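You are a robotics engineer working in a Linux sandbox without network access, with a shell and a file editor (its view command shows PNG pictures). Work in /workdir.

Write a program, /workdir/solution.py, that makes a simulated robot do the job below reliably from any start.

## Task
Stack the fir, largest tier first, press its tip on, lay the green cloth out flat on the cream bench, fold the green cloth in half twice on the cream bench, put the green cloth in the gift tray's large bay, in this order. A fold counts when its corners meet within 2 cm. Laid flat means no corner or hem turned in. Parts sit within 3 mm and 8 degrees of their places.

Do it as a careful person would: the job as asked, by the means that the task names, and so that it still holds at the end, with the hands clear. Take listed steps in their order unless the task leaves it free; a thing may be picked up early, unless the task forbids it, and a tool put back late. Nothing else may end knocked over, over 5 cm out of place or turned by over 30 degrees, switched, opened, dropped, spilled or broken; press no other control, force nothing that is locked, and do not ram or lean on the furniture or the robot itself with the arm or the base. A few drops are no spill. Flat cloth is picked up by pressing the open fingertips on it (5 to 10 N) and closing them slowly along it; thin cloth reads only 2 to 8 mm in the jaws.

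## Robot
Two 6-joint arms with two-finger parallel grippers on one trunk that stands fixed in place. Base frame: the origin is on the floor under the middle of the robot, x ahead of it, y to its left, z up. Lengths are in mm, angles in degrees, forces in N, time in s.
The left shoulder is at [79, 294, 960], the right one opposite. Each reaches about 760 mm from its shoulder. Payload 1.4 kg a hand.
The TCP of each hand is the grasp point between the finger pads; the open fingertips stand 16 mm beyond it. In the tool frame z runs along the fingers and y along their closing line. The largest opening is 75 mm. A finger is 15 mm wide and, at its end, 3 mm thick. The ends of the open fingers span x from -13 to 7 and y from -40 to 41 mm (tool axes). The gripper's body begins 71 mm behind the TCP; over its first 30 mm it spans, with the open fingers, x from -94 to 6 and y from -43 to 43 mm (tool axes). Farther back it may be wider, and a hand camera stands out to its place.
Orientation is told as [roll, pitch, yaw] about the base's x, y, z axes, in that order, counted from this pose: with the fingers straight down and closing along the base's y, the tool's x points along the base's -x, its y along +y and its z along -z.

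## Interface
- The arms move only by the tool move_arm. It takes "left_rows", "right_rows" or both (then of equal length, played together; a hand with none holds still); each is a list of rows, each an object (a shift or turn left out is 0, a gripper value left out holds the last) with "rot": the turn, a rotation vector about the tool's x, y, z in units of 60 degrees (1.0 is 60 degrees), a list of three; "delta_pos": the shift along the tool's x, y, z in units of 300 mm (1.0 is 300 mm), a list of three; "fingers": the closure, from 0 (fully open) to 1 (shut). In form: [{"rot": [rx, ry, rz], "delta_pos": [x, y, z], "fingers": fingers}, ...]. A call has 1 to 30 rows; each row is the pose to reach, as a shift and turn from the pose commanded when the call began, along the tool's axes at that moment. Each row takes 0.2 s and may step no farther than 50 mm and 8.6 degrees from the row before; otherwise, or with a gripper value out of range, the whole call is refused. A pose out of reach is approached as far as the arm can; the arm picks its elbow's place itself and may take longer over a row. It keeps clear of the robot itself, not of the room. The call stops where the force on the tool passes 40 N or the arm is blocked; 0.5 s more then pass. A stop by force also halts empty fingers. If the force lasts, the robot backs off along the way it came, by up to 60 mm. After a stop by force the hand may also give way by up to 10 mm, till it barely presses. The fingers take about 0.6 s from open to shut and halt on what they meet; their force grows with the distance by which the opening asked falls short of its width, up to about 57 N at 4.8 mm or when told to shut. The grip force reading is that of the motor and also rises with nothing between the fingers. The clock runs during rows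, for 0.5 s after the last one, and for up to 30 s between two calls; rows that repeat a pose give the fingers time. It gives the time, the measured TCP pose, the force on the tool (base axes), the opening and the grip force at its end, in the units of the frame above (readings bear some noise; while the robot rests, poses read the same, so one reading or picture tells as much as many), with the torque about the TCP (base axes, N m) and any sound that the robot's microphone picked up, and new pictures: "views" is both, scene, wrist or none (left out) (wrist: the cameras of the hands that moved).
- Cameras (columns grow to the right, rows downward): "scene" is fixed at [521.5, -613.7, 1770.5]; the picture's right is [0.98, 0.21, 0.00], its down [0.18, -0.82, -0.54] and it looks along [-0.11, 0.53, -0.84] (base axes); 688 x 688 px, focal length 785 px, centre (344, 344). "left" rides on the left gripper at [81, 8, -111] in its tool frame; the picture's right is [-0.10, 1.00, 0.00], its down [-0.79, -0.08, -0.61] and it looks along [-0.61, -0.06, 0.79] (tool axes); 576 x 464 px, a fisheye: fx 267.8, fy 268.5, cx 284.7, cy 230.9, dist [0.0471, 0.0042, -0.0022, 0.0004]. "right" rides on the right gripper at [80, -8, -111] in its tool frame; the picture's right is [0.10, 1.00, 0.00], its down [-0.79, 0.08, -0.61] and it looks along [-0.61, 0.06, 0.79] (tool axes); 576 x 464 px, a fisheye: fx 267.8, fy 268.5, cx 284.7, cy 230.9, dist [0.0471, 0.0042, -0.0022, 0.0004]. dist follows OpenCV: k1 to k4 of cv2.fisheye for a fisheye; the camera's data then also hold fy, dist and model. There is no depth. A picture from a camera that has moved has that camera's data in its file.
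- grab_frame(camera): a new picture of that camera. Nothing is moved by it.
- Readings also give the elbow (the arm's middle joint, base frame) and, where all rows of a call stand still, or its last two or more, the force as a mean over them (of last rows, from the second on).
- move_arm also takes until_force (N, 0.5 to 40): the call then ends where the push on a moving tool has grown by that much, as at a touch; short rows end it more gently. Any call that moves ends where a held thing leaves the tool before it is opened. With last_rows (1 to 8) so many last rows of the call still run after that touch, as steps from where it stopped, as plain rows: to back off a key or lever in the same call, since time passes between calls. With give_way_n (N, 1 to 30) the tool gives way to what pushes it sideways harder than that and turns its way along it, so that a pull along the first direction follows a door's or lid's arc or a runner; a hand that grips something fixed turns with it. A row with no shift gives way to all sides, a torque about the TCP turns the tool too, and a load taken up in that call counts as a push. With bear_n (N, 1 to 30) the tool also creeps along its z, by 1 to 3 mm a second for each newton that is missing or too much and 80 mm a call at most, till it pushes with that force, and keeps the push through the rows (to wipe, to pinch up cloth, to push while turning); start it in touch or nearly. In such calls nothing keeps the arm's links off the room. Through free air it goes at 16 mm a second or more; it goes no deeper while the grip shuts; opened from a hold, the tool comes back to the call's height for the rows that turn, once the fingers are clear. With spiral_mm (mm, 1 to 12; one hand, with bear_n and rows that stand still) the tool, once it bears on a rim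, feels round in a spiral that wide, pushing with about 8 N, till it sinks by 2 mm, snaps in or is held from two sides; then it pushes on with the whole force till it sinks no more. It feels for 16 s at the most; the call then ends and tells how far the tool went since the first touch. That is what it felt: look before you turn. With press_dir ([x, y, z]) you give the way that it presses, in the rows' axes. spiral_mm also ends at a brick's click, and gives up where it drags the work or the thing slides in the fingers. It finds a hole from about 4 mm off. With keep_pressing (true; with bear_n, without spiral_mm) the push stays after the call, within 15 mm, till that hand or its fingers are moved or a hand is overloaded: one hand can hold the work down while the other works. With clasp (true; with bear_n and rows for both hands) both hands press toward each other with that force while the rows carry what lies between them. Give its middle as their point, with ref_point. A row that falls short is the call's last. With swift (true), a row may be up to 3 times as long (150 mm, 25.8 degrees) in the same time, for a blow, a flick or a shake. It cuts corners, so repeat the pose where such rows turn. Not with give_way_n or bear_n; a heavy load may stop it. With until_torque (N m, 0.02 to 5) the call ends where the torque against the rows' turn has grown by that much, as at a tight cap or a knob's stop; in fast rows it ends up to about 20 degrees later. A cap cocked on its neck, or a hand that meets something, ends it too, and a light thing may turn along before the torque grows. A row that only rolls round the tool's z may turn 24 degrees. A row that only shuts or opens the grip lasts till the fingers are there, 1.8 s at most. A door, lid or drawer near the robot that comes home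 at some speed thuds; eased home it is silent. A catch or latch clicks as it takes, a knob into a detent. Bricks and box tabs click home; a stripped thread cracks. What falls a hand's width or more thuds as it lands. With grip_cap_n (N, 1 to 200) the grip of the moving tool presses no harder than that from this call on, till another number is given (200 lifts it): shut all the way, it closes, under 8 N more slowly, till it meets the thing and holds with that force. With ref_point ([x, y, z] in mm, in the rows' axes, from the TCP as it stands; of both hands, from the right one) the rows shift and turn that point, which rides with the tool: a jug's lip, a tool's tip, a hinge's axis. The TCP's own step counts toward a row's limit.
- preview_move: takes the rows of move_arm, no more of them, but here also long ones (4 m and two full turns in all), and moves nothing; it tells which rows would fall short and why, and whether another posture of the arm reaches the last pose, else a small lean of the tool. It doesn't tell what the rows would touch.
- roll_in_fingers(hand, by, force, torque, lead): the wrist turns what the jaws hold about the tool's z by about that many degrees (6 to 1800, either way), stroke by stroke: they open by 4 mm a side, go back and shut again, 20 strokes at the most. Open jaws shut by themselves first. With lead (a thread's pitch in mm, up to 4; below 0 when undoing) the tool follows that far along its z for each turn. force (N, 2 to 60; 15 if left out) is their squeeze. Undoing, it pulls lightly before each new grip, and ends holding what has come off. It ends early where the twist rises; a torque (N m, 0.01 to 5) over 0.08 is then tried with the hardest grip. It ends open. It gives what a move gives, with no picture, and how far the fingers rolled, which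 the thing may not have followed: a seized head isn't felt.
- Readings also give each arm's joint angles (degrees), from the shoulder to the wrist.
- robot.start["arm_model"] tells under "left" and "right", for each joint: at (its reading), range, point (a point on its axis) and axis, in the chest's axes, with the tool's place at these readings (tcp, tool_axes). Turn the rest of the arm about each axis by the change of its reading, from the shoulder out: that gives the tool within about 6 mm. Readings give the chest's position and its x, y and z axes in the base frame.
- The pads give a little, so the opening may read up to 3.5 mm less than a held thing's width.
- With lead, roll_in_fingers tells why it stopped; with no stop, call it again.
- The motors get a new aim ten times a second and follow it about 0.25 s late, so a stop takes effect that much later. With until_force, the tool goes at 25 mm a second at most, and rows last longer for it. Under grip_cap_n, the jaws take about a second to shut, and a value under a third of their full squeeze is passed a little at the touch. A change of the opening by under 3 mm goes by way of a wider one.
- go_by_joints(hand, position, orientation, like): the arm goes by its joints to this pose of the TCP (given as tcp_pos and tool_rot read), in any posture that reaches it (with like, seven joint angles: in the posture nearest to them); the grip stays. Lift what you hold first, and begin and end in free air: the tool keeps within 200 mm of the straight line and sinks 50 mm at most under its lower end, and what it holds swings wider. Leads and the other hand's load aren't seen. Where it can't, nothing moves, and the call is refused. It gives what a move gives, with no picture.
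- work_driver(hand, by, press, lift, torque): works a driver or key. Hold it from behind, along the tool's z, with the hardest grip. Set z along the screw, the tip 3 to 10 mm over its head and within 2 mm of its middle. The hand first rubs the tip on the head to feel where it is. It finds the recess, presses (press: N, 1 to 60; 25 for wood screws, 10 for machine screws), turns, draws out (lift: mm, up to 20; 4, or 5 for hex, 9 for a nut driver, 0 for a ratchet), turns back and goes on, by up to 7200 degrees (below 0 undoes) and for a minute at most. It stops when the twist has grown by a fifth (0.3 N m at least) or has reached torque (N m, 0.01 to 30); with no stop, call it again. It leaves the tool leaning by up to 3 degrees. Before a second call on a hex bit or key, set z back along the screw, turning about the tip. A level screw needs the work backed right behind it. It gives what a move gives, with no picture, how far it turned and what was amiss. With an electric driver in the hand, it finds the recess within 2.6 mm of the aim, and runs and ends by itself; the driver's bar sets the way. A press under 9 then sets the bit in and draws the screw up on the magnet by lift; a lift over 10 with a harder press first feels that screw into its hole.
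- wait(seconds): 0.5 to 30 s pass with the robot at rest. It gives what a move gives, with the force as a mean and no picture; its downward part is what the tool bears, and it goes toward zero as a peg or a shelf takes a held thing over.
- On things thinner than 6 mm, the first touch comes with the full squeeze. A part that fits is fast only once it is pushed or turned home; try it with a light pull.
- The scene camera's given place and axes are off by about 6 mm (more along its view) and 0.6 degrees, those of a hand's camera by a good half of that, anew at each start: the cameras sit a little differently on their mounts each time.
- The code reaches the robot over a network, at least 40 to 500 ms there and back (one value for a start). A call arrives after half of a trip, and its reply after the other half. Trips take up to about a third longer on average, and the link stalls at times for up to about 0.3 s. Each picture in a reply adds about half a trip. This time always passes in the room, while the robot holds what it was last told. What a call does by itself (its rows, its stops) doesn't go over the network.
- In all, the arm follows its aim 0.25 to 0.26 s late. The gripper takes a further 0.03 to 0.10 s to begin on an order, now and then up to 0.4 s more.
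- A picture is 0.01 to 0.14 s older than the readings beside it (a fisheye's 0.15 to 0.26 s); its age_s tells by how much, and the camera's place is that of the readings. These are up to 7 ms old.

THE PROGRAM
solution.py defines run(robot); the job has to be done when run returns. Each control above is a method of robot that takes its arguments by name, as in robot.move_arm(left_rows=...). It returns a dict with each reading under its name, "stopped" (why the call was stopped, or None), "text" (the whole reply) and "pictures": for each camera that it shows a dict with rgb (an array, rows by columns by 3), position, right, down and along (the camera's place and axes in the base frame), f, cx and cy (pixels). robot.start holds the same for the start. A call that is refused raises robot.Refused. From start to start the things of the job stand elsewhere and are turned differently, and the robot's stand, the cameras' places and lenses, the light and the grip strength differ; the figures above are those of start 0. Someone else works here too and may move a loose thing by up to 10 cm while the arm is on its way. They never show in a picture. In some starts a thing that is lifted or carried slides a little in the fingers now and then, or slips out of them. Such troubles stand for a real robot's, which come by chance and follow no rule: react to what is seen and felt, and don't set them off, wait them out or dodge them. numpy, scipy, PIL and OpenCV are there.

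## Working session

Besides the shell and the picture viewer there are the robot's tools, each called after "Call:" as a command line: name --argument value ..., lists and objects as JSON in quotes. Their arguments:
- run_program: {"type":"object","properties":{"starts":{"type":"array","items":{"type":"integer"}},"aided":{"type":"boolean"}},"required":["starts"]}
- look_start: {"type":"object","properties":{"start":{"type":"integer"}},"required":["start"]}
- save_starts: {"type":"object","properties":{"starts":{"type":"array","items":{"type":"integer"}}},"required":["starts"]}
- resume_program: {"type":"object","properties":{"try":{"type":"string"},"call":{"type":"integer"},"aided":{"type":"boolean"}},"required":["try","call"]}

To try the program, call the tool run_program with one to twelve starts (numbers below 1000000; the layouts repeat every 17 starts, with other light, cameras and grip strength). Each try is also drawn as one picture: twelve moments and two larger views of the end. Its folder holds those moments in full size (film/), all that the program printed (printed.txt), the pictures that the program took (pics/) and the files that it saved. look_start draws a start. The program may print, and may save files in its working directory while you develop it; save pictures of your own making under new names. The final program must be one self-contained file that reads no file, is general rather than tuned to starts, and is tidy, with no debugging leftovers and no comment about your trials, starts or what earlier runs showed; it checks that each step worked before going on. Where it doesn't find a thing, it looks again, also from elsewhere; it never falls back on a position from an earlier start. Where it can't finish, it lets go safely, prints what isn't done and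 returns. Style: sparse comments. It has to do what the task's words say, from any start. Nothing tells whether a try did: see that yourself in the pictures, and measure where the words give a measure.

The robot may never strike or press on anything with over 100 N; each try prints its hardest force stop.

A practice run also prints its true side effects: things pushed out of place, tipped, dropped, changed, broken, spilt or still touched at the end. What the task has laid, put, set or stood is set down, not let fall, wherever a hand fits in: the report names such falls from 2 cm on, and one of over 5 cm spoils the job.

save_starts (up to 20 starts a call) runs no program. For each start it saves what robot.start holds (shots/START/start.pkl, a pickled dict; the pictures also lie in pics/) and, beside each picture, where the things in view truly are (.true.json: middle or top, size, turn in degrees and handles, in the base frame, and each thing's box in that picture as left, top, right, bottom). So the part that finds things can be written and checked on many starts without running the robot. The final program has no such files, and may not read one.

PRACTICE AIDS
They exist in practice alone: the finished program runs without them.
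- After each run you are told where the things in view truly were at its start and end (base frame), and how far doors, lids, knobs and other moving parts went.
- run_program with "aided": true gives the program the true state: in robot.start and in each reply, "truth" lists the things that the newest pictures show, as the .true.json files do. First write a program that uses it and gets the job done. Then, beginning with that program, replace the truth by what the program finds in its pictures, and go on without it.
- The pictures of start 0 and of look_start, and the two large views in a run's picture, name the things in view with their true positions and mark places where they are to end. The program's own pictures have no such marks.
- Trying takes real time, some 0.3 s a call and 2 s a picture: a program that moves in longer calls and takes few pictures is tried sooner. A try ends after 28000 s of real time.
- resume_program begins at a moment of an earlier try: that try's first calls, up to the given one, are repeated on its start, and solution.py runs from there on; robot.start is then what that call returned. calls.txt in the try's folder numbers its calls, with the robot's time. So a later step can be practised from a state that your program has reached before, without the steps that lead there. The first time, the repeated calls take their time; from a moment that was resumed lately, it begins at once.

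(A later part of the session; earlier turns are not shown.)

```bash
cd /workdir; sed -n 1130,1640p solution.py
```

```text
    @staticmethod
    def hold_pose(centre, z, R):
        """The pose at which the fingertips' lowest corner is level with a part's base, on its diameter."""
        return at(centre, z) - lowest_corner(R) * [0.3, 0.3, 1], R

    def best_attitude(self, hand, part, centre, leans, heights, prefer=None):
        """The merit and rotation of the roomiest way to hold a part at some heights over a place."""
        cell, best = self.cell, (-np.inf, None)
        radial = bearing(centre - SHOULDER[hand.side][:2])
        for rank, lean in enumerate(leans):
            for twist in range(-110, 111, 10):
                R = attitude(radial + twist, lean)
                poses = [self.hold_pose(centre, z, R) for z in heights]
                spare = min(slack(hand.side, *pose) for pose in poses)
                if spare < -8:
                    continue
                room = min(cell.clearance(hand, *pose, self.opening(part), centre, alone=True) for pose in poses)
                merit = min(room, 16) + 0.4 * min(spare, 12) - 1.5 * rank - 0.03 * abs(twist - (prefer or 0))
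                if room > 3 and merit > best[0] and all(hand.reaches(*pose) for pose in poses):
                    best = merit, R
        return best

    @staticmethod
    def opening(part):
        return min(75.0, 2 * part.radius + 20)

    def mount(self, part, seat):
        cell, hand = self.cell, self.cell.right
        if part not in cell.parts:
            return False
        heights = (BENCH_Z, BENCH_Z + 45, BENCH_Z + 80)
        R = self.best_attitude(hand, part, cell.parts[part], self.THREADING_LEANS, heights, 50)[1]
        if R is None:
            if not self.fetch(part):
                return False
            R = self.best_attitude(hand, part, cell.parts[part], self.THREADING_LEANS, heights, 50)[1]
        held = R is not None and self.pick_up(hand, part, R)
        return held and self.thread(hand, part, held, seat)

    def fetch(self, part):
        """Bring a part that lies awkwardly to a free place where the right hand can take it."""
        cell = self.cell
        heights = (BENCH_Z, BENCH_Z + 45)
        ways = [(*self.best_attitude(hand, part, cell.parts[part], self.FETCHING_LEANS + self.THREADING_LEANS, heights), hand)
                for hand in cell.hands]
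        _, R, hand = max(ways, key=lambda way: way[0] + 3 * (way[2] is cell.right))
        if R is None:
            self.nudge(part)
            return False
        cell.warm_up(hand)
        spot, there = self.free_place(hand, part, np.degrees(np.arcsin(-R[2, 0])), cell.parts[part])
        return self.pick_up(hand, part, R) and self.put_down(hand, part, spot, there)

    def nudges(self, hand, part):
        """Ways for a shut hand to push a part along the bench, as (merit, hand, poses)."""
        cell, centre = self.cell, self.cell.parts[part]
        others = np.array([[*other, each.radius] for each, other in cell.parts.items() if each is not part] + [[*cell.post, 0]])
        radial = bearing(centre - SHOULDER[hand.side][:2])
        for veer in range(-175, 180, 10):
            way, aim = heading(radial + veer), centre + 4 * heading(radial)
            goal = centre + 35 * way
            room = min(tray_gap(np.array([[*goal, BENCH_Z, 0]]), cell.tray), *norm(others[:, :2] - goal) - others[:, 2]) - part.radius
            if room < 3 or not cell.on_bench(goal, part.radius + 15):
                continue
            for lean in range(0, 76, 5):
                R = attitude(radial, lean) @ turn([0, 0, np.copysign(90, veer)])
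                poses = [(at(aim + (s - part.radius) * way, BENCH_Z + z), R) for s, z in ((-20, 45), (-20, 1), (28, 1), (20, 45))]
                if (min(slack(hand.side, *hand.roughly(*pose)) for pose in poses) > 1
                        and all(cell.clearance(hand, *pose, 0, without, alone=True) > 2
                                for pose, without in zip(poses, (None, None, centre, centre)))):
                    far = min(norm(goal - shoulder[:2]) for shoulder in SHOULDER.values())
                    yield min(room, 30) - np.abs(far - 380) - 0.1 * lean, hand, poses
                    break

    def nudge(self, part):
        """Push a part that cannot be grasped where it stands a little way."""
        cell, centre = self.cell, self.cell.parts[part]
        options = [option for hand in cell.hands for option in self.nudges(hand, part)]
        if not options:
            return
        _, hand, poses = max(options, key=lambda option: option[0])
        cell.warm_up(hand)
        cell.make_way(cell.other(hand))
        cell.travel(hand, *poses[0], 0, views='wrist')
        self.note_parts(cell.glance(hand), centre)
        if norm(cell.parts.get(part, 0) - centre) < 12:
            offset = cell.press({hand: poses[1]}, 2)[hand][0] - poses[1][0]
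            cell.glide(hand, poses[2][0] + offset, poses[2][1], step=5, rest=2)
            cell.glide(hand, *poses[3], step=15)

    def free_place(self, hand, part, lean, near):
        """A roomy place beside the tray, and the rotation with which the hand sets a part there."""
        cell, heights = self.cell, (BENCH_Z, BENCH_Z + 45)
        others = [centre for other, centre in cell.parts.items() if other is not part]
        places = []
        for spot in place(cell.tray, grid([-100, TRAY_SIZE[1] / 2 + 45], [260, TRAY_SIZE[1] / 2 + 200], 20).reshape(-1, 2)):
            room = min([norm(spot - centre) for centre in others] + [110])
            if room > 66 and norm(spot - SHOULDER['right'][:2]) < 545:
                places.append((room - 0.1 * norm(spot - near), spot))
        for _, spot in sorted(places, key=lambda entry: -entry[0]):
            R = self.best_attitude(hand, part, spot, [lean], heights)[1]
            if R is not None and self.best_attitude(cell.right, part, spot, self.THREADING_LEANS[:1], heights, 50)[0] > 16:
                return spot, R
        raise Failed(f'there is no free place for the {part.name}')

    def holds(self, hand, part):
        return -5 < hand.width - 2 * part.radius < 2

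    def put_down(self, hand, part, spot, R):
        cell = self.cell
        cell.travel(hand, *self.hold_pose(spot, BENCH_Z + 42, R), step=30)
        kept = self.holds(hand, part)
        if kept:
            cell.press({hand: self.hold_pose(spot, BENCH_Z, R)}, 2.0)
            cell.grip(hand, self.opening(part))
            cell.glide(hand, *self.hold_pose(spot, BENCH_Z + 45, R), step=20)
            cell.parts[part], hand.load = spot, 0.0
        return kept

    def pick_up(self, hand, part, R):
        """Take a part by its rim. Returns its base and axes in the hand's frame, or None."""
        cell = self.cell
        cell.make_way(cell.other(hand))
        centre = cell.parts[part]
        for limit in (30, 12):
            planned = centre
            cell.travel(hand, *self.hold_pose(planned, BENCH_Z + 45 + max(0, -70 * R[2, 0]), R), 75, views='wrist')
            if part not in self.note_parts(cell.glance(hand), planned) or norm(cell.parts[part] - planned) > limit:
                return None
            centre = cell.parts[part]
            if norm(centre - planned) < 12:
                break
        if (cell.clearance(hand, *self.hold_pose(centre, BENCH_Z, R), self.opening(part), centre) < 0
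                or min(slack(hand.side, *hand.as_read(*self.hold_pose(centre, BENCH_Z + z, R))) for z in (0, 36)) < -1):
            return None
        del cell.parts[part]
        cell.glide(hand, *self.hold_pose(centre, BENCH_Z + 36, R), self.opening(part))
        cell.press({hand: self.hold_pose(centre, BENCH_Z, R)}, 2.0)
        cell.drive({hand: [(*hand.aim, gap) for gap in (2 * part.radius + 3, 0, 0)]})
        p, grasp = hand.pose
        if self.holds(hand, part):
            cell.glide(hand, *self.hold_pose(centre, BENCH_Z + 45, R), step=15)
        if not self.holds(hand, part):
            cell.grip(hand, self.opening(part))
            cell.glide(hand, *self.hold_pose(centre, BENCH_Z + 45, R), step=20)
            return None
        hand.load = part.radius
        return (at(centre, BENCH_Z) - at(p, self.hold_pose(centre, BENCH_Z, R)[0][2])) @ grasp * [1, 0, 1], grasp.T

    def see_held(self, view, part, held):
        """The held part's base in the hand's frame as the hand's view shows it, or None."""
        (p, R), (base, axes) = view.hand, held

        def draw(x):
            return part.outline(view, p + R @ base + at(x, 0.0), R @ axes, x[2])

        x, _, matched = fit_edges(view.red, view.blind, draw, np.diag([6.0, 6.0, 0.3]), 12, noise=0.5)
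        # It lies nearer to the camera's side than its outline shows, the more so the larger it looks.
        aside = 1.9 + 1.3 * x[2] - part.radius / 18
        return base + at(x[:2] + aside * unit(R[:2, 0]), 0.0) @ R if matched.mean() > 0.5 else None

    def sight(self, hand, part, held, R):
        """Look at the post's end and the held part in one picture. Returns the part's base, or None."""
        cell = self.cell
        for aside in (48, 60, 40):
            spot = cell.post - aside * unit(R[:2, 0])
            cell.travel(hand, at(spot, POST_TOP_Z + 14) - R @ held[0], R, step=30, views='wrist')
            if not self.holds(hand, part):
                return None
            view = cell.glance(hand)
            base, top = self.see_held(view, part, held), find_post_top(view, cell.post)
            if top is None:
                foot = find_foot(view, cell.tray)
                cell.post = cell.post if foot is None else foot
            else:
                cell.post = top
                if base is not None:
                    return base
        return None

    def thread(self, hand, part, held, seat):
        """Slide a held part down the post and let go of it on its seat."""
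        cell = self.cell
        lean = np.degrees(np.arcsin(-held[1][0, 2]))
        R = self.best_attitude(hand, part, cell.post, [lean], (seat, POST_TOP_Z + 15), 50)[1]
        if R is None:
            raise Failed('the post is out of reach')
        R = turn(np.degrees(np.cross(R @ held[1][:, 2], UP))) @ R

        def over(z):
            return at(cell.post, z) - R @ base, R

        def height():
            p, now = hand.pose
            return (p + now @ base)[2]

        for attempt in range(5):
            base = self.sight(hand, part, held, R)
            if base is None:
                break
            cell.follow({hand: [over(POST_TOP_Z + 12), over(POST_TOP_Z + 6)]}, step=14, rest=2, views='wrist')
            cell.glance(hand)
            nudge = 1.5 * heading(120 * attempt) * (attempt > 1)
            for _ in range(5):
                off = cell.post + nudge - (hand.pose[0] + hand.pose[1] @ base)[:2]
                if norm(off) < 0.6:
                    break
                cell.drive({hand: [(hand.aim[0] + at(0.8 * off, 0.0), hand.aim[1], 0)]})
            drop = height() - POST_TOP_Z + 6
            cell.drive({hand: [(hand.aim[0] - k * drop * UP, hand.aim[1], 0) for k in (0.25, 0.5, 0.75, 1, 1, 1)]})
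            if self.press_home(hand, over(seat), height) if part is TIP else self.slide_down(hand, part, over, height, seat):
                cell.glide(hand, *over(height()))
                cell.grip(hand, self.opening(part))
                hand.load = 0.0
                cell.glide(hand, *over(POST_TOP_Z + 35), step=25)
                return True
            cell.glide(hand, *over(POST_TOP_Z + 14), step=10)
        if self.holds(hand, part):
            self.put_down(hand, part, *self.free_place(hand, part, lean, cell.post))
        return False

    def slide_down(self, hand, part, over, height, seat):
        """Lower a tier to its seat. A hand that lags on the first steps has met the post's end."""
        for z in (POST_TOP_Z - 11, POST_TOP_Z - 17, seat - 1.5, seat - 6):
            self.cell.glide(hand, *over(z), step=10, rest=2)
            if not self.holds(hand, part) or z > seat and height() > z + 2.8:
                return False
            if height() < seat + 4:
                break
        return height() < seat + 8

    def press_home(self, hand, pose, height):
        """Push the tip down till it snaps. Once it is low on the post it is never lifted, as the fir would come along."""
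        cell, (p, R) = self.cell, pose
        for force in range(5, 41, 5):
            snapped = 'snap' in cell.heard
            cell.glide(hand, *hand.pushing(p, R, force), step=3, rest=2)
            blocked = hand.force[2] > 11.5 or force >= 10 and height() > POST_TOP_Z - 4.5
            if snapped or blocked and 'snap' not in cell.heard:
                break
            p = p + (pose[0] - hand.pose[0]) * [0.7, 0.7, 0]
        return 'snap' in cell.heard or height() < POST_TOP_Z - 8

    def seen_seated(self, seat):
        """Whether the scene camera sees the post covered just over a seat."""
        cell = self.cell
        across = perp(unit(cell.post - cell.camera.t[:2]))
        points = at(along(cell.post - 6 * across, cell.post + 6 * across, 1), seat + 3)
        view = cell.overlook(points)
        return view.sample(view.green, points).min() > 0.06

    def blobs(self, view):
        """What a view shows beside the stacked parts and those known to stand on the bench."""
        cell = self.cell
        known = [(part, at(centre, BENCH_Z)) for part, centre in cell.parts.items()]
        known += [(part, at(cell.post, FIRST_SEAT_Z + 17 * k)) for k, part in enumerate(TIERS + [TIP]) if part not in self.loose[1:]]
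        return [blob for blob in stray_blobs(view, known) if cell.on_bench(blob[0], -10)]

    def rescue(self, part, spot):
        """Look for a part that may have fallen near a spot, and see that it stands upright and free on the bench."""
        cell = self.cell
        for _ in range(6):
            pose = self.locate(part, spot)
            if pose is None:
                return
            spot, tilt = pose[0][:2], angle_between(pose[1][:, 2], UP)
            if tilt < 15 and pose[0][2] < BENCH_Z + 6 and cell.off_tray(spot) > part.radius + 8:
                cell.parts[part] = spot
                return
            spot = self.set_upright(part, *pose)
            cell.note_tray(cell.overlook(cell.bench_points()))

    def locate(self, part, spot):
        """Look at a part from above and from several sides. Returns its base and rotation, or None."""
        cell, sightings = self.cell, []

        def note(view, reach):
            near = [blob for blob in self.blobs(view) if norm(blob[0] - spot) < reach]
            sightings.extend((view, *blob) for blob in sorted(near, key=lambda blob: norm(blob[0] - spot))[:1])

        note(cell.peer(spot), 250)
        if not sightings:
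            note(cell.overlook(cell.bench_points()), np.inf)
            if not sightings:
                return None
            spot = sightings.pop()[1]
            note(cell.peer(spot), 55)
        spot = sightings[0][1] if sightings else spot
        hand = cell.left if spot[1] > 120 else cell.right
        cell.make_way(cell.other(hand))
        radial = bearing(spot - SHOULDER[hand.side][:2])
        for side in (-90, -30, 30, 90):
            for yaw, (short, z) in itertools.product(radial + side + np.array([0, -20, 20]), ((115, 835), (60, 860), (150, 900))):
                p, R = at(spot - short * heading(yaw), float(z)), attitude(yaw, 8)
                if slack(hand.side, *hand.roughly(p, R)) > 4 and cell.clearance(hand, p, R, 75) > 20:
                    cell.travel(hand, p, R, 75, views='wrist')
                    note(cell.glance(hand), 55)
                    break
        return fit_fallen(part, sightings) if len(sightings) > 1 else None

    def fallen_grips(self, hand, part, base, axes):
        """Ways to take a fallen part across its rim or its faces, as (merit, hand, position, rotation, width)."""
        cell, axis = self.cell, axes[:, 2]
        floor = BENCH_Z if cell.off_tray(base) > 0 else TRAY_FLOOR_Z
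        spans = [(across, base + 4 * axis, 2 * part.radius, (6, 2)) for across in at(heading(np.arange(0, 360, 15)), 0.0) @ axes.T]
        if part is not TIP:
            spans += [(across, base + part.height / 2 * axis, part.height, (3, 15 - part.radius)) for across in (axis, -axis)]
        for across, middle, width, depths in (span for span in spans if abs(span[0][2]) < 0.8):
            down = unit(across * across[2] - UP)
            for lean, depth in itertools.product(range(-32, 53, 7), depths):
                R = np.column_stack([np.cross(across, down), across, down]) @ turn([0, -lean, 0])
                p = middle + depth * R[:, 2]
                spare = slack(hand.side, *hand.roughly(p + np.outer([0, 50], UP), np.array([R, R]))).min()
                if spare < 3:
                    continue
                balls, room = hand_balls(p, R, width + 8), cell.clearance(hand, p, R, width + 8, alone=True)
                sunk = -min(lowest(balls) - floor, pillar_gap(balls, cell.post, FOOT.radius, TRAY_FLOOR_Z + FOOT.height), 0)
                askew = max(angle_between(axis, -R[:, 2]) - 32 + 10 * unit(axis @ R[:, :2])[0], 0)
                if room > -3 and sunk < 3:
                    yield min(room, 8) - 2 * sunk + 2 * (depth == depths[0]) + 0.2 * min(spare, 15) - 0.2 * askew, hand, p, R, width

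    def righting_pose(self, hand, spot, points, axis, gap):
        """The pose that sets a body on a spot with its axis as nearly up as may be; both are given in the hand's frame."""
        body = hand_balls(np.zeros(3), np.eye(3), gap)
        tips = norm(body[:, [0, 2]]) < 25
        for tilt in np.linspace(min(angle_between(axis, -UP), 65), 0, 27):
            R = DOWN @ turn(tilt * unit(np.cross(UP, axis)))
            heights, bottom = body[:, :3] @ R[2] - body[:, 3], (points @ R[2]).min()
            p = at(spot, BENCH_Z - min(bottom, heights[tips].min()))
            turns = [turn(yaw * UP) @ R for yaw in range(0, 360, 15) if heights[~tips].min() > bottom + 3]
            merits = [min(self.cell.clearance(hand, p, R, gap), *(slack(hand.side, *hand.roughly(p + z * UP, R)) for z in (0, 50)))
                      for R in turns]
            if max(merits, default=0) > 5:
                return p, turns[np.argmax(merits)]
        raise Failed('a fallen part cannot be set down')

    def set_upright(self, part, base, axes):
        """Take a fallen part and set it down on a free place, turned toward upright. Returns where it is."""
        cell = self.cell
        grips = [grip for hand in cell.hands for grip in self.fallen_grips(hand, part, base, axes)]
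        if not grips:
            raise Failed(f'the fallen {part.name} is out of reach')
        _, hand, p, R, width = max(grips, key=lambda grip: grip[0] + 2 * (grip[1] is cell.right))
        cell.warm_up(hand)
        cell.make_way(cell.other(hand))
        above = p + 50 * UP + 15 * at(unit(base[:2] - cell.post), 0.0), R
        cell.travel(hand, *above, width + 10, views='wrist')
        cell.glance(hand)
        cell.follow({hand: [(p - 12 * R[:, 2] + 12 * UP, R), (p, R)]}, step=8, rest=2)
        cell.glide(hand, 2 * p - hand.pose[0], R, rest=1)
        cell.drive({hand: [(*hand.aim, gap) for gap in (width, 0, 0)]})
        cell.glide(hand, *above, step=8, rest=1)
        if hand.width < 8:
            return base[:2]
        hand.load, axis, gap = part.radius, axes[:, 2] @ R, hand.width + 14
        spot = self.free_place(hand, part, 0, base[:2])[0]
        p, R = self.righting_pose(hand, spot, (base - p + part.points @ axes.T) @ R, axis, gap)
        cell.travel(hand, p + 40 * UP, R, step=30)
        aim = cell.press({hand: (p, R)}, 2.0)[hand][0]
        if angle_between(R @ axis, UP) > 50:
            # Held lightly and dragged on its edge, it tips over in the fingers.
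            cell.grip(hand, 0, grip_cap_n=3)
            cell.glide(hand, *hand.pushing(aim - 0.7 * part.radius * at(unit(R[:2] @ axis), 0.1), R, 3), step=3, rest=1)
        cell.grip(hand, gap, grip_cap_n=200)
        hand.load = 0.0
        cell.follow({hand: [(p - 20 * R[:, 2] + 5 * UP, R), (p + 50 * UP, R)]}, step=12)
        return spot
# ------------------------------------------------------- the cloth's shape

CLOTH_SIZE = np.array([374.0, 298.0])
HELD_WIDTH = 0.6


def find_outline(views, bench, z):
    """The largest green patch on the bench as counter-clockwise points 2 mm apart, or None.

    Each place is judged by the first view that shows it.
    """
    low = -BENCH_SIZE / 2 - 10
    cells = at(place(bench, grid(low, -low, 1.0)), z)
    green = np.zeros(cells.shape[:2], np.float32)
    for view in views[::-1]:
        green = np.where(view.sample(view.blind, cells), green, view.sample(view.green, cells))
    green = cv2.GaussianBlur(green, (0, 0), 1.0)
    if (green > 0.07).sum() < 8000:
        return None
    mask = np.uint8(green > 0.4 * np.median(green[green > 0.07]))
    mask = cv2.morphologyEx(cv2.morphologyEx(mask, cv2.MORPH_OPEN, np.ones((3, 3))), cv2.MORPH_CLOSE, np.ones((9, 9)))
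    contour = max(cv2.findContours(mask, cv2.RETR_EXTERNAL, cv2.CHAIN_APPROX_NONE)[0], key=cv2.contourArea)
    points = gaussian_filter1d(contour[:, 0, ::-1] + low, 1.5, axis=0, mode='wrap')
    length = np.cumsum(norm(points - np.roll(points, 1, 0)))
    points = np.column_stack([np.interp(np.arange(length[0], length[-1], 2), length, c) for c in points.T])
    return place(bench, points) if area(points) > 8000 else None


def area(polygon):
    return cv2.contourArea(np.float32(polygon))


def centroid(polygon):
    moments = cv2.moments(np.float32(polygon))
    return np.array([moments['m10'], moments['m01']]) / moments['m00']


def depth_in(polygon, point):
    return cv2.pointPolygonTest(np.float32(polygon), tuple(map(float, point)), True)


def outward_normals(outline):
    return -perp(unit(np.roll(outline, -4, 0) - np.roll(outline, 4, 0)))


def fit_sheet(outline, shown, size, expected=None):
    """Corners of the sheet of this size whose hems run along most of the outline; the first side is size[0] long."""
    normals, middle = outward_normals(outline) * shown[:, None], centroid(outline)
    angles, offsets = np.arange(0, 360, 2), np.arange(-120, 121, 2.0)
    facing = heading(angles) @ normals.T > np.cos(np.radians(17))
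    reach = heading(angles) @ (outline - middle).T
    shift = heading(angles[:90]) @ (np.zeros(2) if expected is None else expected[:2] - middle)
    bands = []
    for width in size:
        votes = np.array([np.exp(-((r[f, None] - width / 2 - offsets) / 9) ** 2).sum(0) for r, f in zip(reach, facing)])
        votes = np.sqrt(votes[:90] + 10) + np.sqrt(votes[90:, ::-1] + 10)
        votes -= np.minimum(np.abs(offsets - shift[:, None]) * (0.01 if expected is None else 0.08), 3.5)
        bands.append((votes.max(1), offsets[votes.argmax(1)]))
    skew = wrap(angles[:90, None] - angles[:90] - 90, 180)
    merit = bands[0][0][:, None] + bands[1][0] - (skew / 5) ** 2
    if expected is not None:
        merit -= 3 * (np.abs(wrap(angles[:90, None] - expected[2], 180)) > 45)
    i, j = np.unravel_index(merit.argmax(), merit.shape)
    sign = np.sign(perp(heading(angles[i])) @ heading(angles[j]))
    axes = np.array([heading(angles[i]), sign * heading(angles[j])])
    corners = middle + np.linalg.solve(axes, (box(size) + [bands[0][1][i], sign * bands[1][1][j]]).T).T
    return np.array([hem_crossing(outline, normals, *np.roll(corners, 1 - k, 0)[:3]) for k in range(4)])


def hem_crossing(outline, normals, before, corner, after):
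    """Where the two hems would meet, judged from their stretches nearest to the corner."""
    rows, values = [], []
    for end, side in ((before, 1), (after, -1)):
        u = unit(end - corner)
        n = side * perp(u)
        s, d = (outline - corner) @ u, (outline - corner) @ n
        usable = (normals @ n > 0.94) & (np.abs(d) < 20) & (s > 0) & (s < norm(end - corner))
        A, line = np.column_stack([np.ones(len(s)), s / 100]), np.zeros(2)
        for spread in (15, 8, 5, 4):
            weights = usable * np.exp(-s / 60) / (1 + ((d - A @ line) / spread) ** 4)
            line = np.linalg.solve(A.T @ (A * weights[:, None]) + np.diag([0.01, 0.3]), A.T @ (weights * d))
        rows.append(n - u * line[1] / 100)
        values.append(line[0])
    return corner + np.linalg.solve(rows, values)


class Sheet:
    """The cloth as it lies: its outline, and the corners that it would have if it lay flat."""

    def __init__(self, outline, shown, size, expected=None):
        self.outline, self.shown, self.size = outline, shown, size
        self.corners = fit_sheet(outline, shown, size, expected)
        c = self.corners
        self.frame = np.array([*c.mean(0), bearing(c[1] + c[2] - c[0] - c[3])])
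        self.hems = norm(c - np.roll(c, -1, 0))
        self.measured = self.hems.reshape(2, 2).mean(0)

    def flap(self):
        """Depth and outward normal of the largest corner that the outline lacks, taken to be turned in."""
        inner = np.array([p for p in self.outline if depth_in(self.corners, p) > -12] + [self.frame[:2]])
        normals = heading(self.frame[2] + np.arange(0, 360, 3))
        depths = (self.corners @ normals.T).max(0) - (inner @ normals.T).max(0)
        return depths.max(), normals[depths.argmax()]

    def hollow_end(self):
        """Points toward the short hem that is bowed inward more than the other, and is as long as they differ."""
        back, front = (np.mean([depth_in(self.outline, p) for p in np.linspace(*self.corners[ends], 7)[2:5]]) for ends in ([3, 0], [1, 2]))
        return (back - front) * heading(self.frame[2])

    def facing(self, yaw):
        """The frame and the size, turned by quarter turns to point nearest to a yaw, and the corners in that order."""
        turns = int(round(wrap(yaw - self.frame[2]) / 90))
        frame = np.array([*self.frame[:2], yaw + wrap(self.frame[2] - yaw, 90)])
        return frame, np.roll(self.size, turns), np.roll(self.corners, -turns, 0)

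    def spots(self, margin, step):
        """Points on the cloth, at least so far from its outline."""
        points = grid(self.outline.min(0), self.outline.max(0), step).reshape(-1, 2)
        return points[[depth_in(self.outline[::3], point) > margin for point in points]]

    def shows_in(self, view):
        """Whether a hand's view has the outline where it was, rather than somewhere near."""
        points, normals = self.outline[self.shown][::6], outward_normals(self.outline)[self.shown][::6]
        shifts = grid([-120, -120], [121, 121], 8).reshape(-1, 2)
        green = cv2.morphologyEx(np.uint8(view.green > 0.05), cv2.MORPH_CLOSE, np.ones((15, 15)))
        kind = np.float32(np.where(view.blind | view.gripper, 0, np.where(green, 1, -1)))
        inside, outside = (view.sample(kind, at(points + k * normals + shifts[:, None], BENCH_Z + 2)) for k in (-10, 10))
        fits = (inside - outside > 1.5).sum(1)
        return fits[norm(shifts) < 20].max() >= 0.9 * fits.max() - 3


# ------------------------------------------------------ hands on the cloth

HOVER = 40.0
PINCH_GAP = 50.0
FINGER_WEB = np.array([-90.0, 0.0, -60.0])
TILTS = at(grid([-84, -84], [85, 85], 4).reshape(-1, 2), 0.0)


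def touch_pose(xy, R, rise=0.0):
    """The pose whose fingertips are on the cloth at a point of the bench, or so far above it."""
    corner = lowest_corner(R) * (abs(R[2, 0]) > 0.05)
    return at(xy, BENCH_Z + 1 + rise) - corner * [0.6, 0.6, 1], R
```

```bash
cd /workdir; sed -n 1640,2000p solution.py
```

```text
    return at(xy, BENCH_Z + 1 + rise) - corner * [0.6, 0.6, 1], R


def tilted_way(hand, poses):
    """The poses, each tilted as far as the arm needs to reach it."""
    turns = Rotation.from_rotvec(TILTS, degrees=True).as_matrix()
    spare = np.array([slack(hand.side, p, turns @ R) for p, R in (hand.as_read(*pose) for pose in poses)])
    wanted = np.minimum(np.arange(len(poses)) + 1, 4.5)
    tilts = np.zeros((len(poses), 3))
    for _ in range(3):
        tilts[1:-1] = gaussian_filter1d(tilts, 0.8, axis=0, mode='nearest')[1:-1]
        tilts = TILTS[(np.minimum(spare, wanted[:, None]) - 0.05 * cdist(tilts, TILTS)).argmax(1)]
    return [(p, turn(tilt) @ R) for (p, R), tilt in zip(poses, tilts)]


def stages(*frames):
    """Planar frames some 30 mm apart, through the given ones."""
    legs = [np.linspace(a, b, int(norm((b - a) * [1, 1, 3]) / 30) + 2)[1:] for a, b in zip(frames, frames[1:])]
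    return np.vstack([frames[0], *legs])


def arc(start, end):
    """Planar frames that turn evenly about the one pole which takes the start to the end."""
    t, swing = np.linspace(0, 1, len(stages(start, end))), end[2] - start[2]
    chords = norm(end[:2] - start[:2]) * t * np.sinc(t * swing / 360) / np.sinc(swing / 360)
    return at(start[:2] + chords[:, None] * heading(bearing(end - start) + (t - 1) * swing / 2), start[2] + t * swing)


def carried(spots, frames):
    """The tracks of some spots that ride with the frames."""
    return np.stack([place(frame, local(frames[0], spots)) for frame in frames], -2)


def strain(mass, tracks):
    """How far cloth that moves on some tracks would be ahead of the fingers or beside them, and so apt to bunch."""
    line = np.linspace(tracks[0], tracks[-1], 7)[:, None, :-1]
    steps = np.diff(mass, axis=1)
    front, aside = dot(mass[:, :-1] - line, unit(steps)), dot(mass[:, :-1] - line, perp(unit(steps)))
    return np.sqrt(np.average((np.maximum(front, -0.1 * front) + 0.6 * np.abs(aside)).min(0) ** 2, weights=norm(steps) + 1e-9))


def bite(yaw, slope, slant, spin=-90):
    """Jaws above and below a hem. They point along the yaw, downward by a slope and along the hem by a slant."""
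    return attitude(yaw, 90 - slope) @ turn([0, 0, spin]) @ turn([0, -slant, 0])


def jaw_pose(tip, R, gap):
    """The pose and gap at which the lower fingertip is at a point."""
    return tip + gap / 2 * np.sign(R[2, 1]) * R[:, 1], R, gap


def finger_choices(cell, hand, track, swings, apart):
    """Ways for a shut hand's tip along a track, leaning to the side that apart names, as (merit, poses)."""
    tilts = TILTS[(norm(TILTS) < 56) & (TILTS % 8 == 0).all(1)]
    turns, found = Rotation.from_rotvec(tilts, degrees=True).as_matrix(), []
    for yaw in range(-150, 181, 30):
        upright = [attitude(yaw + swing, 0) for swing in np.broadcast_to(swings, len(track))]
        spare = np.array([np.minimum(*(slack(hand.side, *hand.roughly(at(xy, BENCH_Z + z), turns @ R)) for z in (0, 40)))
                          for xy, R in zip(track, upright)])
        spare[np.array([(turns @ R @ FINGER_WEB)[:, 2] < 16 for R in upright])] = -90
        for splay in (0, 16, 32) if apart.any() else (0,):
            lean = wish = splay * np.cross(UP, at(apart, 0.0))
            for _ in range(2):
                best = (np.minimum(spare, 9) - 0.1 * cdist(lean, tilts)).argmax(1)
                lean = gaussian_filter1d(tilts[best], 0.8, axis=0, mode='nearest')
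            if spare[np.arange(len(track)), best].min() < 5:
                continue
            poses = [touch_pose(xy, turn(tilt) @ R) for xy, tilt, R in zip(track, lean, upright)]
            room = min(cell.clearance(hand, *pose, 0, alone=True) for pose in poses)
            if room > 10:
                # A finger that does not yield upward as it slides digs in.
                give = min(hand.compliance(*hand.roughly(p, R))[2] @ (UP + 0.6 * unit(q - p)) for (q, _), (p, R) in zip(poses, poses[1:]))
                found.append((0.3 * min(room, 25) + 12 * min(give, 0.35) - 0.1 * (norm(lean).max() + norm(lean - wish).max()) - 0.005 * abs(yaw), poses))
    return found


def swept(hand, way):
    """The arm's spheres along a way and over its ends, where they are and where the robot's guard takes them to be."""
    poses = way[::2] + way[-1:] + [(p + HOVER * UP, R) for p, R in (way[0], way[-1])]
    return [arm_balls(hand.side, *version, 0) for pose in poses for version in (pose, hand.roughly(*pose))]


def finger_ways(cell, tracks, swings=0.0):
    """Give one or two tracks on the bench to the shut hands. Returns their poses, or None."""
    options = []
    for hands in (cell.hands, cell.hands[::-1]):
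        if (any(norm(track - SHOULDER[hand.side][:2]).max() > 650 for hand, track in zip(hands, tracks))
                or ((tracks[0] - tracks[-1])[:, 1] * np.sign(SHOULDER[hands[0].side][1])).min() < -10):
            continue
        choices = [[(merit, way, swept(hand, way)) for merit, way in finger_choices(cell, hand, track, swings, unit(track - other))]
                   for hand, track, other in zip(hands, tracks, tracks[::-1])]
        for option in itertools.product(*choices):
            merits, ways, balls = zip(*option)
            room = min(map(ball_gap, *balls)) if len(ways) > 1 else 50
            if room > 25:
                options.append((sum(merits) + 0.2 * min(room, 50), dict(zip(hands, ways))))
    for _, ways in sorted(options, key=lambda option: -option[0]):
        if all(slack(hand.side, *hand.as_read(*pose)) > 2 for hand, way in ways.items() for pose in way):
            return ways
    return None


def pinch_choices(cell, hand, frames):
    """Rotations with which a hand can pinch along each of some frames, as (merit, first pose, the arm's spheres)."""
    found = []
    for yaw, lean in itertools.product((94, 274), range(-25, 41, 5)):
        poses = [touch_pose(frame, attitude(frame[2] + yaw, lean), rise) for rise in (0, HOVER) for frame in frames]
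        spare = min(slack(hand.side, *pose) for pose in poses)
        if spare >= 4 and all(hand.reaches(*pose) for pose in poses):
            room = min(cell.clearance(hand, *pose, PINCH_GAP, alone=True) for pose in poses)
            if room > 10:
                found.append((0.5 * min(spare, 15) + 0.2 * min(room, 25) - 0.1 * abs(lean), poses[0],
                              [arm_balls(hand.side, *pose, PINCH_GAP) for pose in poses]))
    return found


def hoisting_ways(pinches, start, goal, hang):
    """Ways that hoist the cloth till it hangs free, lay it down trailing behind the hands, and draw them out.

    The frames lie midway between the pinches and point along the trailing cloth.
    """
    first, last, back = at(start, 0.0), at(goal, 0.0), at(heading(goal[2]), 0.0)
    top = last + (hang + 75) * back + (hang + 35) * UP
    # The hems are brushed backward at a shallow angle before they bear any weight, or they would tuck under.
    knots = [first, at(first + 0.3 * (top - first), top[2]), top]
    knots += [last + s * back + z * UP for s, z in ((hang + 55, hang), (hang - 15, hang - 28), (0, 8), (-30, 24), (-30, 50))]
    legs = [[first]] + [np.linspace(a, b, int(norm(b - a) / 30) + 2)[1:] for a, b in zip(knots, knots[1:])]
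    ends = np.cumsum([len(leg) for leg in legs])[[0, 2, 5, 7]]
    ways = {}
    for hand, (p, R) in pinches.items():
        poses = []
        for k, middle in enumerate(np.vstack(legs), 1):
            about = turn(np.interp(k, [3, ends[1]], [0, wrap(goal[2] - start[2])]) * UP)
            tilt = turn(np.interp(k, [ends[1] - 5, *ends[1:3]], [0, 20, 30]) * np.cross(back, UP))
            poses.append((middle + about @ (p - first), tilt @ about @ R))
        ways[hand] = tilted_way(hand, poses)
    return [{hand: way[a:b] for hand, way in ways.items()} for a, b in zip(ends, ends[1:])]


def passable(cell, ways):
    """Whether both hands have room and reach on ways that they go together."""
    return (all(hand.reaches(*pose) and cell.clearance(hand, *pose, 20, alone=True) > 8
                for hand, way in ways.items() for pose in way)
            and all(ball_gap(*(arm_balls(hand.side, *pose, 20) for hand, pose in zip(ways, poses))) > 12
                    for poses in zip(*ways.values())))


def plan_hoist(cell, spots, start, goals, hang):
    """The hands' poses for pinching the left and the right spot, and their ways to one of some goals, or None."""
    for goal in goals:
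        choices = [pinch_choices(cell, hand, at(carried(spot, [start, goal]), [start[2], goal[2]]))
                   for hand, spot in zip(cell.hands, spots)]
        options = []
        for option in itertools.product(*choices):
            merits, poses, balls = zip(*option)
            room = min(map(ball_gap, *balls))
            if room > 14:
                options.append((sum(merits) + 0.3 * min(room, 30), dict(zip(cell.hands, poses))))
        for _, pinches in sorted(options, key=lambda option: -option[0])[:8]:
            legs = hoisting_ways(pinches, start, goal, hang)
            if all(passable(cell, ways) for ways in legs):
                return pinches, legs
    return None


# --------------------------------------------------------------- the cloth

NEAREST = 214.0  # the least x at which the fingers clear the robot's platform
OVERHANG = 29.0
NIP_OFF_EDGE = 8.0
NIP_OFF_HEM = 50.0
CREASE_BITE = 18.0
CREASE_SLANT = 12.0  # with more, the hand's camera would brush the fir


class Cloth:
    """Flattens the cloth, folds it twice and lays it into the tray."""

    def __init__(self, cell):
        self.cell = cell
        self.size, self.height = CLOTH_SIZE, 1.0
        self.sheet = self.doubted = None

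    def note(self, views, expected):
        """Take the cloth's shape from some views. Returns the points of its outline where it is hidden, or None."""
        outline = find_outline(views, self.cell.bench, BENCH_Z + self.height)
        if outline is None:
            return None
        beyond = at(outline + 5 * outward_normals(outline), BENCH_Z + self.height)
        hidden = np.all([view.sample(view.blind, beyond) for view in views], 0)
        self.sheet = Sheet(outline, ~hidden & self.cell.on_bench(outline, 3 + self.height), self.size, expected)
        return outline[hidden]

    def look(self, expected=None):
        """Find the cloth with the scene camera or, once it is thick, from straight above. The hands look at what stays hidden."""
        cell = self.cell
        points = cell.bench_points() if expected is None else at(
            place(expected, grid(-self.size / 2 - 45, self.size / 2 + 60, 30).reshape(-1, 2)), BENCH_Z)
        views = [cell.peer(expected) if self.height > 5 else cell.overlook(points)]
        hidden = self.note(views, expected)
        for spot in place(cell.bench, [[-50, 250], [-50, 0], [0, -280]]):
            if hidden is not None and len(hidden) < min(10 * self.height, 22):
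                return
            views.append(cell.peer(spot if hidden is None else hidden[cdist(hidden, hidden).sum(1).argmin()]))
            hidden = self.note(views, expected)
        if hidden is None:
            raise Failed('the cloth was not found')

    def still_there(self, view):
        """Whether a hand's view has the cloth where it was. A doubt that a fresh look did not bear out is dropped."""
        middle = self.sheet.frame[:2]
        if self.sheet.shows_in(view) or self.doubted is not None and norm(middle - self.doubted) < 6:
            return True
        self.doubted = middle
        return False

    def has_room(self, frame, size, margin):
        """Whether a flat sheet would lie on the bench, clear of the tray."""
        hems = place(frame, sides(box(size), 40, 0)[0])
        return self.cell.on_bench(hems, margin).all() and self.cell.off_tray(hems).min() > margin + 18

    def places(self, ideal, middle, size):
        """A few frames near an ideal one from which a sheet, its middle so far along, has room."""
        shifts = np.array([[x, y, yaw] for x in range(-40, 101, 10) for y in range(-120, 201, 20) for yaw in (-12, 0, 12)], float)
        found = []
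        for frame in ideal + shifts[np.argsort(norm(shifts * [1, 0.5, 3]))]:
            if all(norm((frame - other) * [1, 0.6, 2.5]) > 28 for other in found) and self.has_room(ahead(frame, middle), size, 20):
                found.append(frame)
        return found[:10]

    def flatten(self):
        """Lay the cloth flat with its straighter short hem on the left, where the second fold takes hold."""
        self.cell.note_tray(self.cell.overlook(self.cell.bench_points()))
        self.look()
        before, stretched = np.inf, 0
        for attempt in range(12):
            depth, normal = self.sheet.flap()
            lack = np.tile(self.size, 2) - self.sheet.hems
            if depth < 14 + 2 * np.clip(attempt - 2, 0, 4):
                if lack.max() < 10 + 6 * stretched and (self.size - self.sheet.measured).max() < 12:
                    far, left = self.sheet.hollow_end()
                    if attempt > 7 or abs(far) < abs(left) and left < 6:
                        return
                    normal = heading(-90 if far > abs(left) else 90)
                elif stretched < 2 and self.stretch(np.roll(self.sheet.corners, -lack.argmax(), 0)[:2], lack.max()):
                    stretched += 1
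                    continue
                else:
                    # A hem is turned in or pleated. Of the two that it may be, the farther one was not draped last.
                    normal = heading(wrap(self.sheet.frame[2] + 90 * lack.argmax(), 180))
            if attempt < 11:
                self.drape(normal, shake=depth > max(0.6 * before, 40) and normal[0] < -0.6)
            before = depth
        raise Failed('the cloth does not lie flat')

    def stretch(self, corners, lack):
        """Pull a rucked hem taut by its corners. Tells whether the hands reach them."""
        spots = self.sheet.spots(13, 3)
        pins = spots[cdist(corners, spots).argmin(1)]
        ways = finger_ways(self.cell, np.linspace(pins, pins + (lack / 2 + 7) * unit(pins - pins.mean(0)), 4, axis=1))
        if ways:
            self.tow(ways, [self.sheet.frame] * 4, 5)
        return bool(ways)

    def drape(self, normal, shake):
        """Let one side hang over the near edge, held by two fingers, so that it falls open, and draw it up again."""
        cell = self.cell
        edge = cell.bench[0] - BENCH_SIZE[0] / 2
        nearest = NEAREST + max(0, *(hand.bias[0] - 3 for hand in cell.hands))
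        yaw = wrap(bearing(-normal))
        yaw -= np.clip(yaw, -12, 12)
        for attempt, offset in enumerate((0, 0, -30, 30, 0, -60)):
            frame, size, corners = self.sheet.facing(yaw)
            spots, yaw = self.sheet.spots(24, 5), frame[2]
            pins = spots[cdist(corners[1:3], spots).argmin(1)]
            hold = np.array([*pins.mean(0), yaw + wrap(bearing(pins[1] - pins[0]) - 90 - yaw)])
            front, side = local(frame, hold)
            spread = np.clip(size[1] + 9 - norm(corners[2] - corners[1]), 6, 20) * unit(pins - hold[:2]) / 2
            ways = None
            for y in (125, 150, 100, 175, 70) if abs(hold[2]) < 20 + 3 * attempt else ():
                frames = stages(hold, np.array([max(edge + 22, nearest + 4 * max(attempt - 1, 0)), y + side, 0.0]),
                                np.array([max(edge + 20, 255) + size[0] / 2 + front, y + side, hold[2] - yaw]))
                ways = finger_ways(cell, carried(pins, frames) + np.linspace(0, spread, len(frames), axis=1))
                if ways:
                    break
            if not ways:
                yaw += self.shift(hold, np.array([edge - local(hold, self.sheet.outline)[:, 0].min() + 5, 125 + offset + side, 0.0]))
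            elif self.tow(ways, frames, 10, frames[:, 0].argmin(), shake):
                return
        raise Failed('the hands cannot take hold of the cloth')

    def shift(self, frame, goal):
        """Slide the cloth under a finger or two, so that a frame on it comes nearer to a goal. Returns the turn made."""
        cell, sheet = self.cell, self.sheet
        mass, ring = sheet.spots(0, 30), sheet.outline - 28 * outward_normals(sheet.outline)
        spots = sheet.spots(22, 8)
        spots = spots[np.unique(cdist(np.vstack([sheet.corners, ring[::35]]), spots).argmin(1))]
        start = np.array([*mass.mean(0), frame[2]])
        end = np.array([*place(goal, local(frame, start)), goal[2]])
        most = np.clip(end[2] - start[2], -95, 95)
        for count, share, swing in ((2, most / (end[2] - start[2] + 1e-9) if abs(most) > 10 else 1, most), (2, 1, most / 2), (1, 1, 0)):
            frames = stages(start, start + [*share * (end - start)[:2], swing])
            tracks = [track for track in carried(spots, frames) if cell.on_bench(track, 15).all() and track[:, 0].min() > NEAREST]
            moved = carried(mass, frames)
            options = sorted((option for option in itertools.combinations(tracks, count) if count == 1 or norm(option[0][0] - option[1][0]) > 130),
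                             key=lambda option: strain(moved, option))
            for option in options[:40]:
                ways = finger_ways(cell, option)
                if ways:
                    return swing * self.tow(ways, frames, 7)
        raise Failed('the cloth is out of reach')

    def tow(self, ways, frames, force, halt=0, shake=False):
        """Move the cloth through some frames under the shut fingers, and look at it. Tells whether it was there."""
        expected = self.sheet.frame
        there = self.approach({hand: (*way[0], 0) for hand, way in ways.items()})
        if there:
            reached = frames[self.slide(ways, force, halt, shake)]
            self.leave(ways)
            expected = np.array([*place(reached, local(frames[0], expected)), expected[2] + reached[2] - frames[0][2]])
        self.look(expected)
        return there

    def slide(self, ways, force, halt, shake):
        """Bear on the cloth along some ways, with a halt or a shake at one pose. Returns the index of the pose reached."""
        aims = self.cell.press({hand: way[0] for hand, way in ways.items()}, force)
        offsets = {hand: aims[hand][0] - way[0][0] for hand, way in ways.items()}
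        last = min(map(len, ways.values())) - 1
        for k, end in itertools.pairwise([*range(0, halt, 3), *range(halt, last, 3), last]):
            if shake and k == halt:
                self.cell.drive({hand: [(hand.aim[0] + [x, 0, 0], hand.aim[1], 0) for x in [70, 70, 0, 0] * 3 + [0] * 4]
                                 for hand in ways}, swift=True)
            legs = {hand: way[k:end + 1] for hand, way in ways.items()}
            go = self.cell.follow if end < last else self.proceed
            if not go({hand: [hand.pushing(p + offsets[hand], R, force, unit(p - q)) for (q, _), (p, R) in zip(leg, leg[1:])]
                       for hand, leg in legs.items()}, step=15, rest=2):
                # Cloth that hangs over the edge would fall if let go, so a finger that has dug in only eases off.
                offsets = {hand: (offset[2] + 2 * (hand.force[2] > force)) * UP for hand, offset in offsets.items()}
                continue
            lags = {hand: leg[-1][0] - hand.pose[0] for hand, leg in legs.items() if offsets[hand][2] < HOVER}
            for hand, lag in lags.items():
                # Too much push does no harm, too little loses the cloth. A finger that has lost it drags on the bench.
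                lack = 0.35 * (force - hand.force[2]) + 0.3 * (lag[2] + offsets[hand][2])
                level = offsets[hand] + 0.5 * (lag - np.mean(list(lags.values()), 0) * (len(lags) - 1))
                offsets[hand] = at(np.clip(level, -12, 12), offsets[hand][2] - np.clip(lack, -0.3 if hand.force[2] < force + 10 else -1.5, 2.5))
            if len(lags) > 1 and end != halt and max(map(norm, lags.values())) > 24:
                offsets[max(lags, key=lambda hand: norm(lags[hand]))] = HOVER * UP
        return np.argmin(sum(norm([p for p, _ in way] - hand.pose[0]) for hand, way in ways.items()))

    def fold_hanging(self):
        """Lift the cloth by the line of the crease, so that the halves hang together, and lay it on its side."""
        force = 9
        for _ in range(7):
            frame, (length, width), corners = self.sheet.facing(0)
            folded, ends = np.array([length / 2, width]), corners.reshape(2, 2, 2).mean(1)
            start = np.array([*ends.mean(0), bearing(ends[1] - ends[0]) - 90])
            goals = self.places(np.array([360, frame[1], 0]), length / 4 - 10, folded)
            plan = length < width and plan_hoist(self.cell, along(*ends[::-1], 999, 22), start, goals, length / 2 - 15)
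            if not plan:
                goal = self.places(np.array([420, 0, 0]), 0, sorted(self.size))[0]
                self.shift(frame, goal + [0, 0, np.copysign(90, frame[2]) * (length > width)])
```

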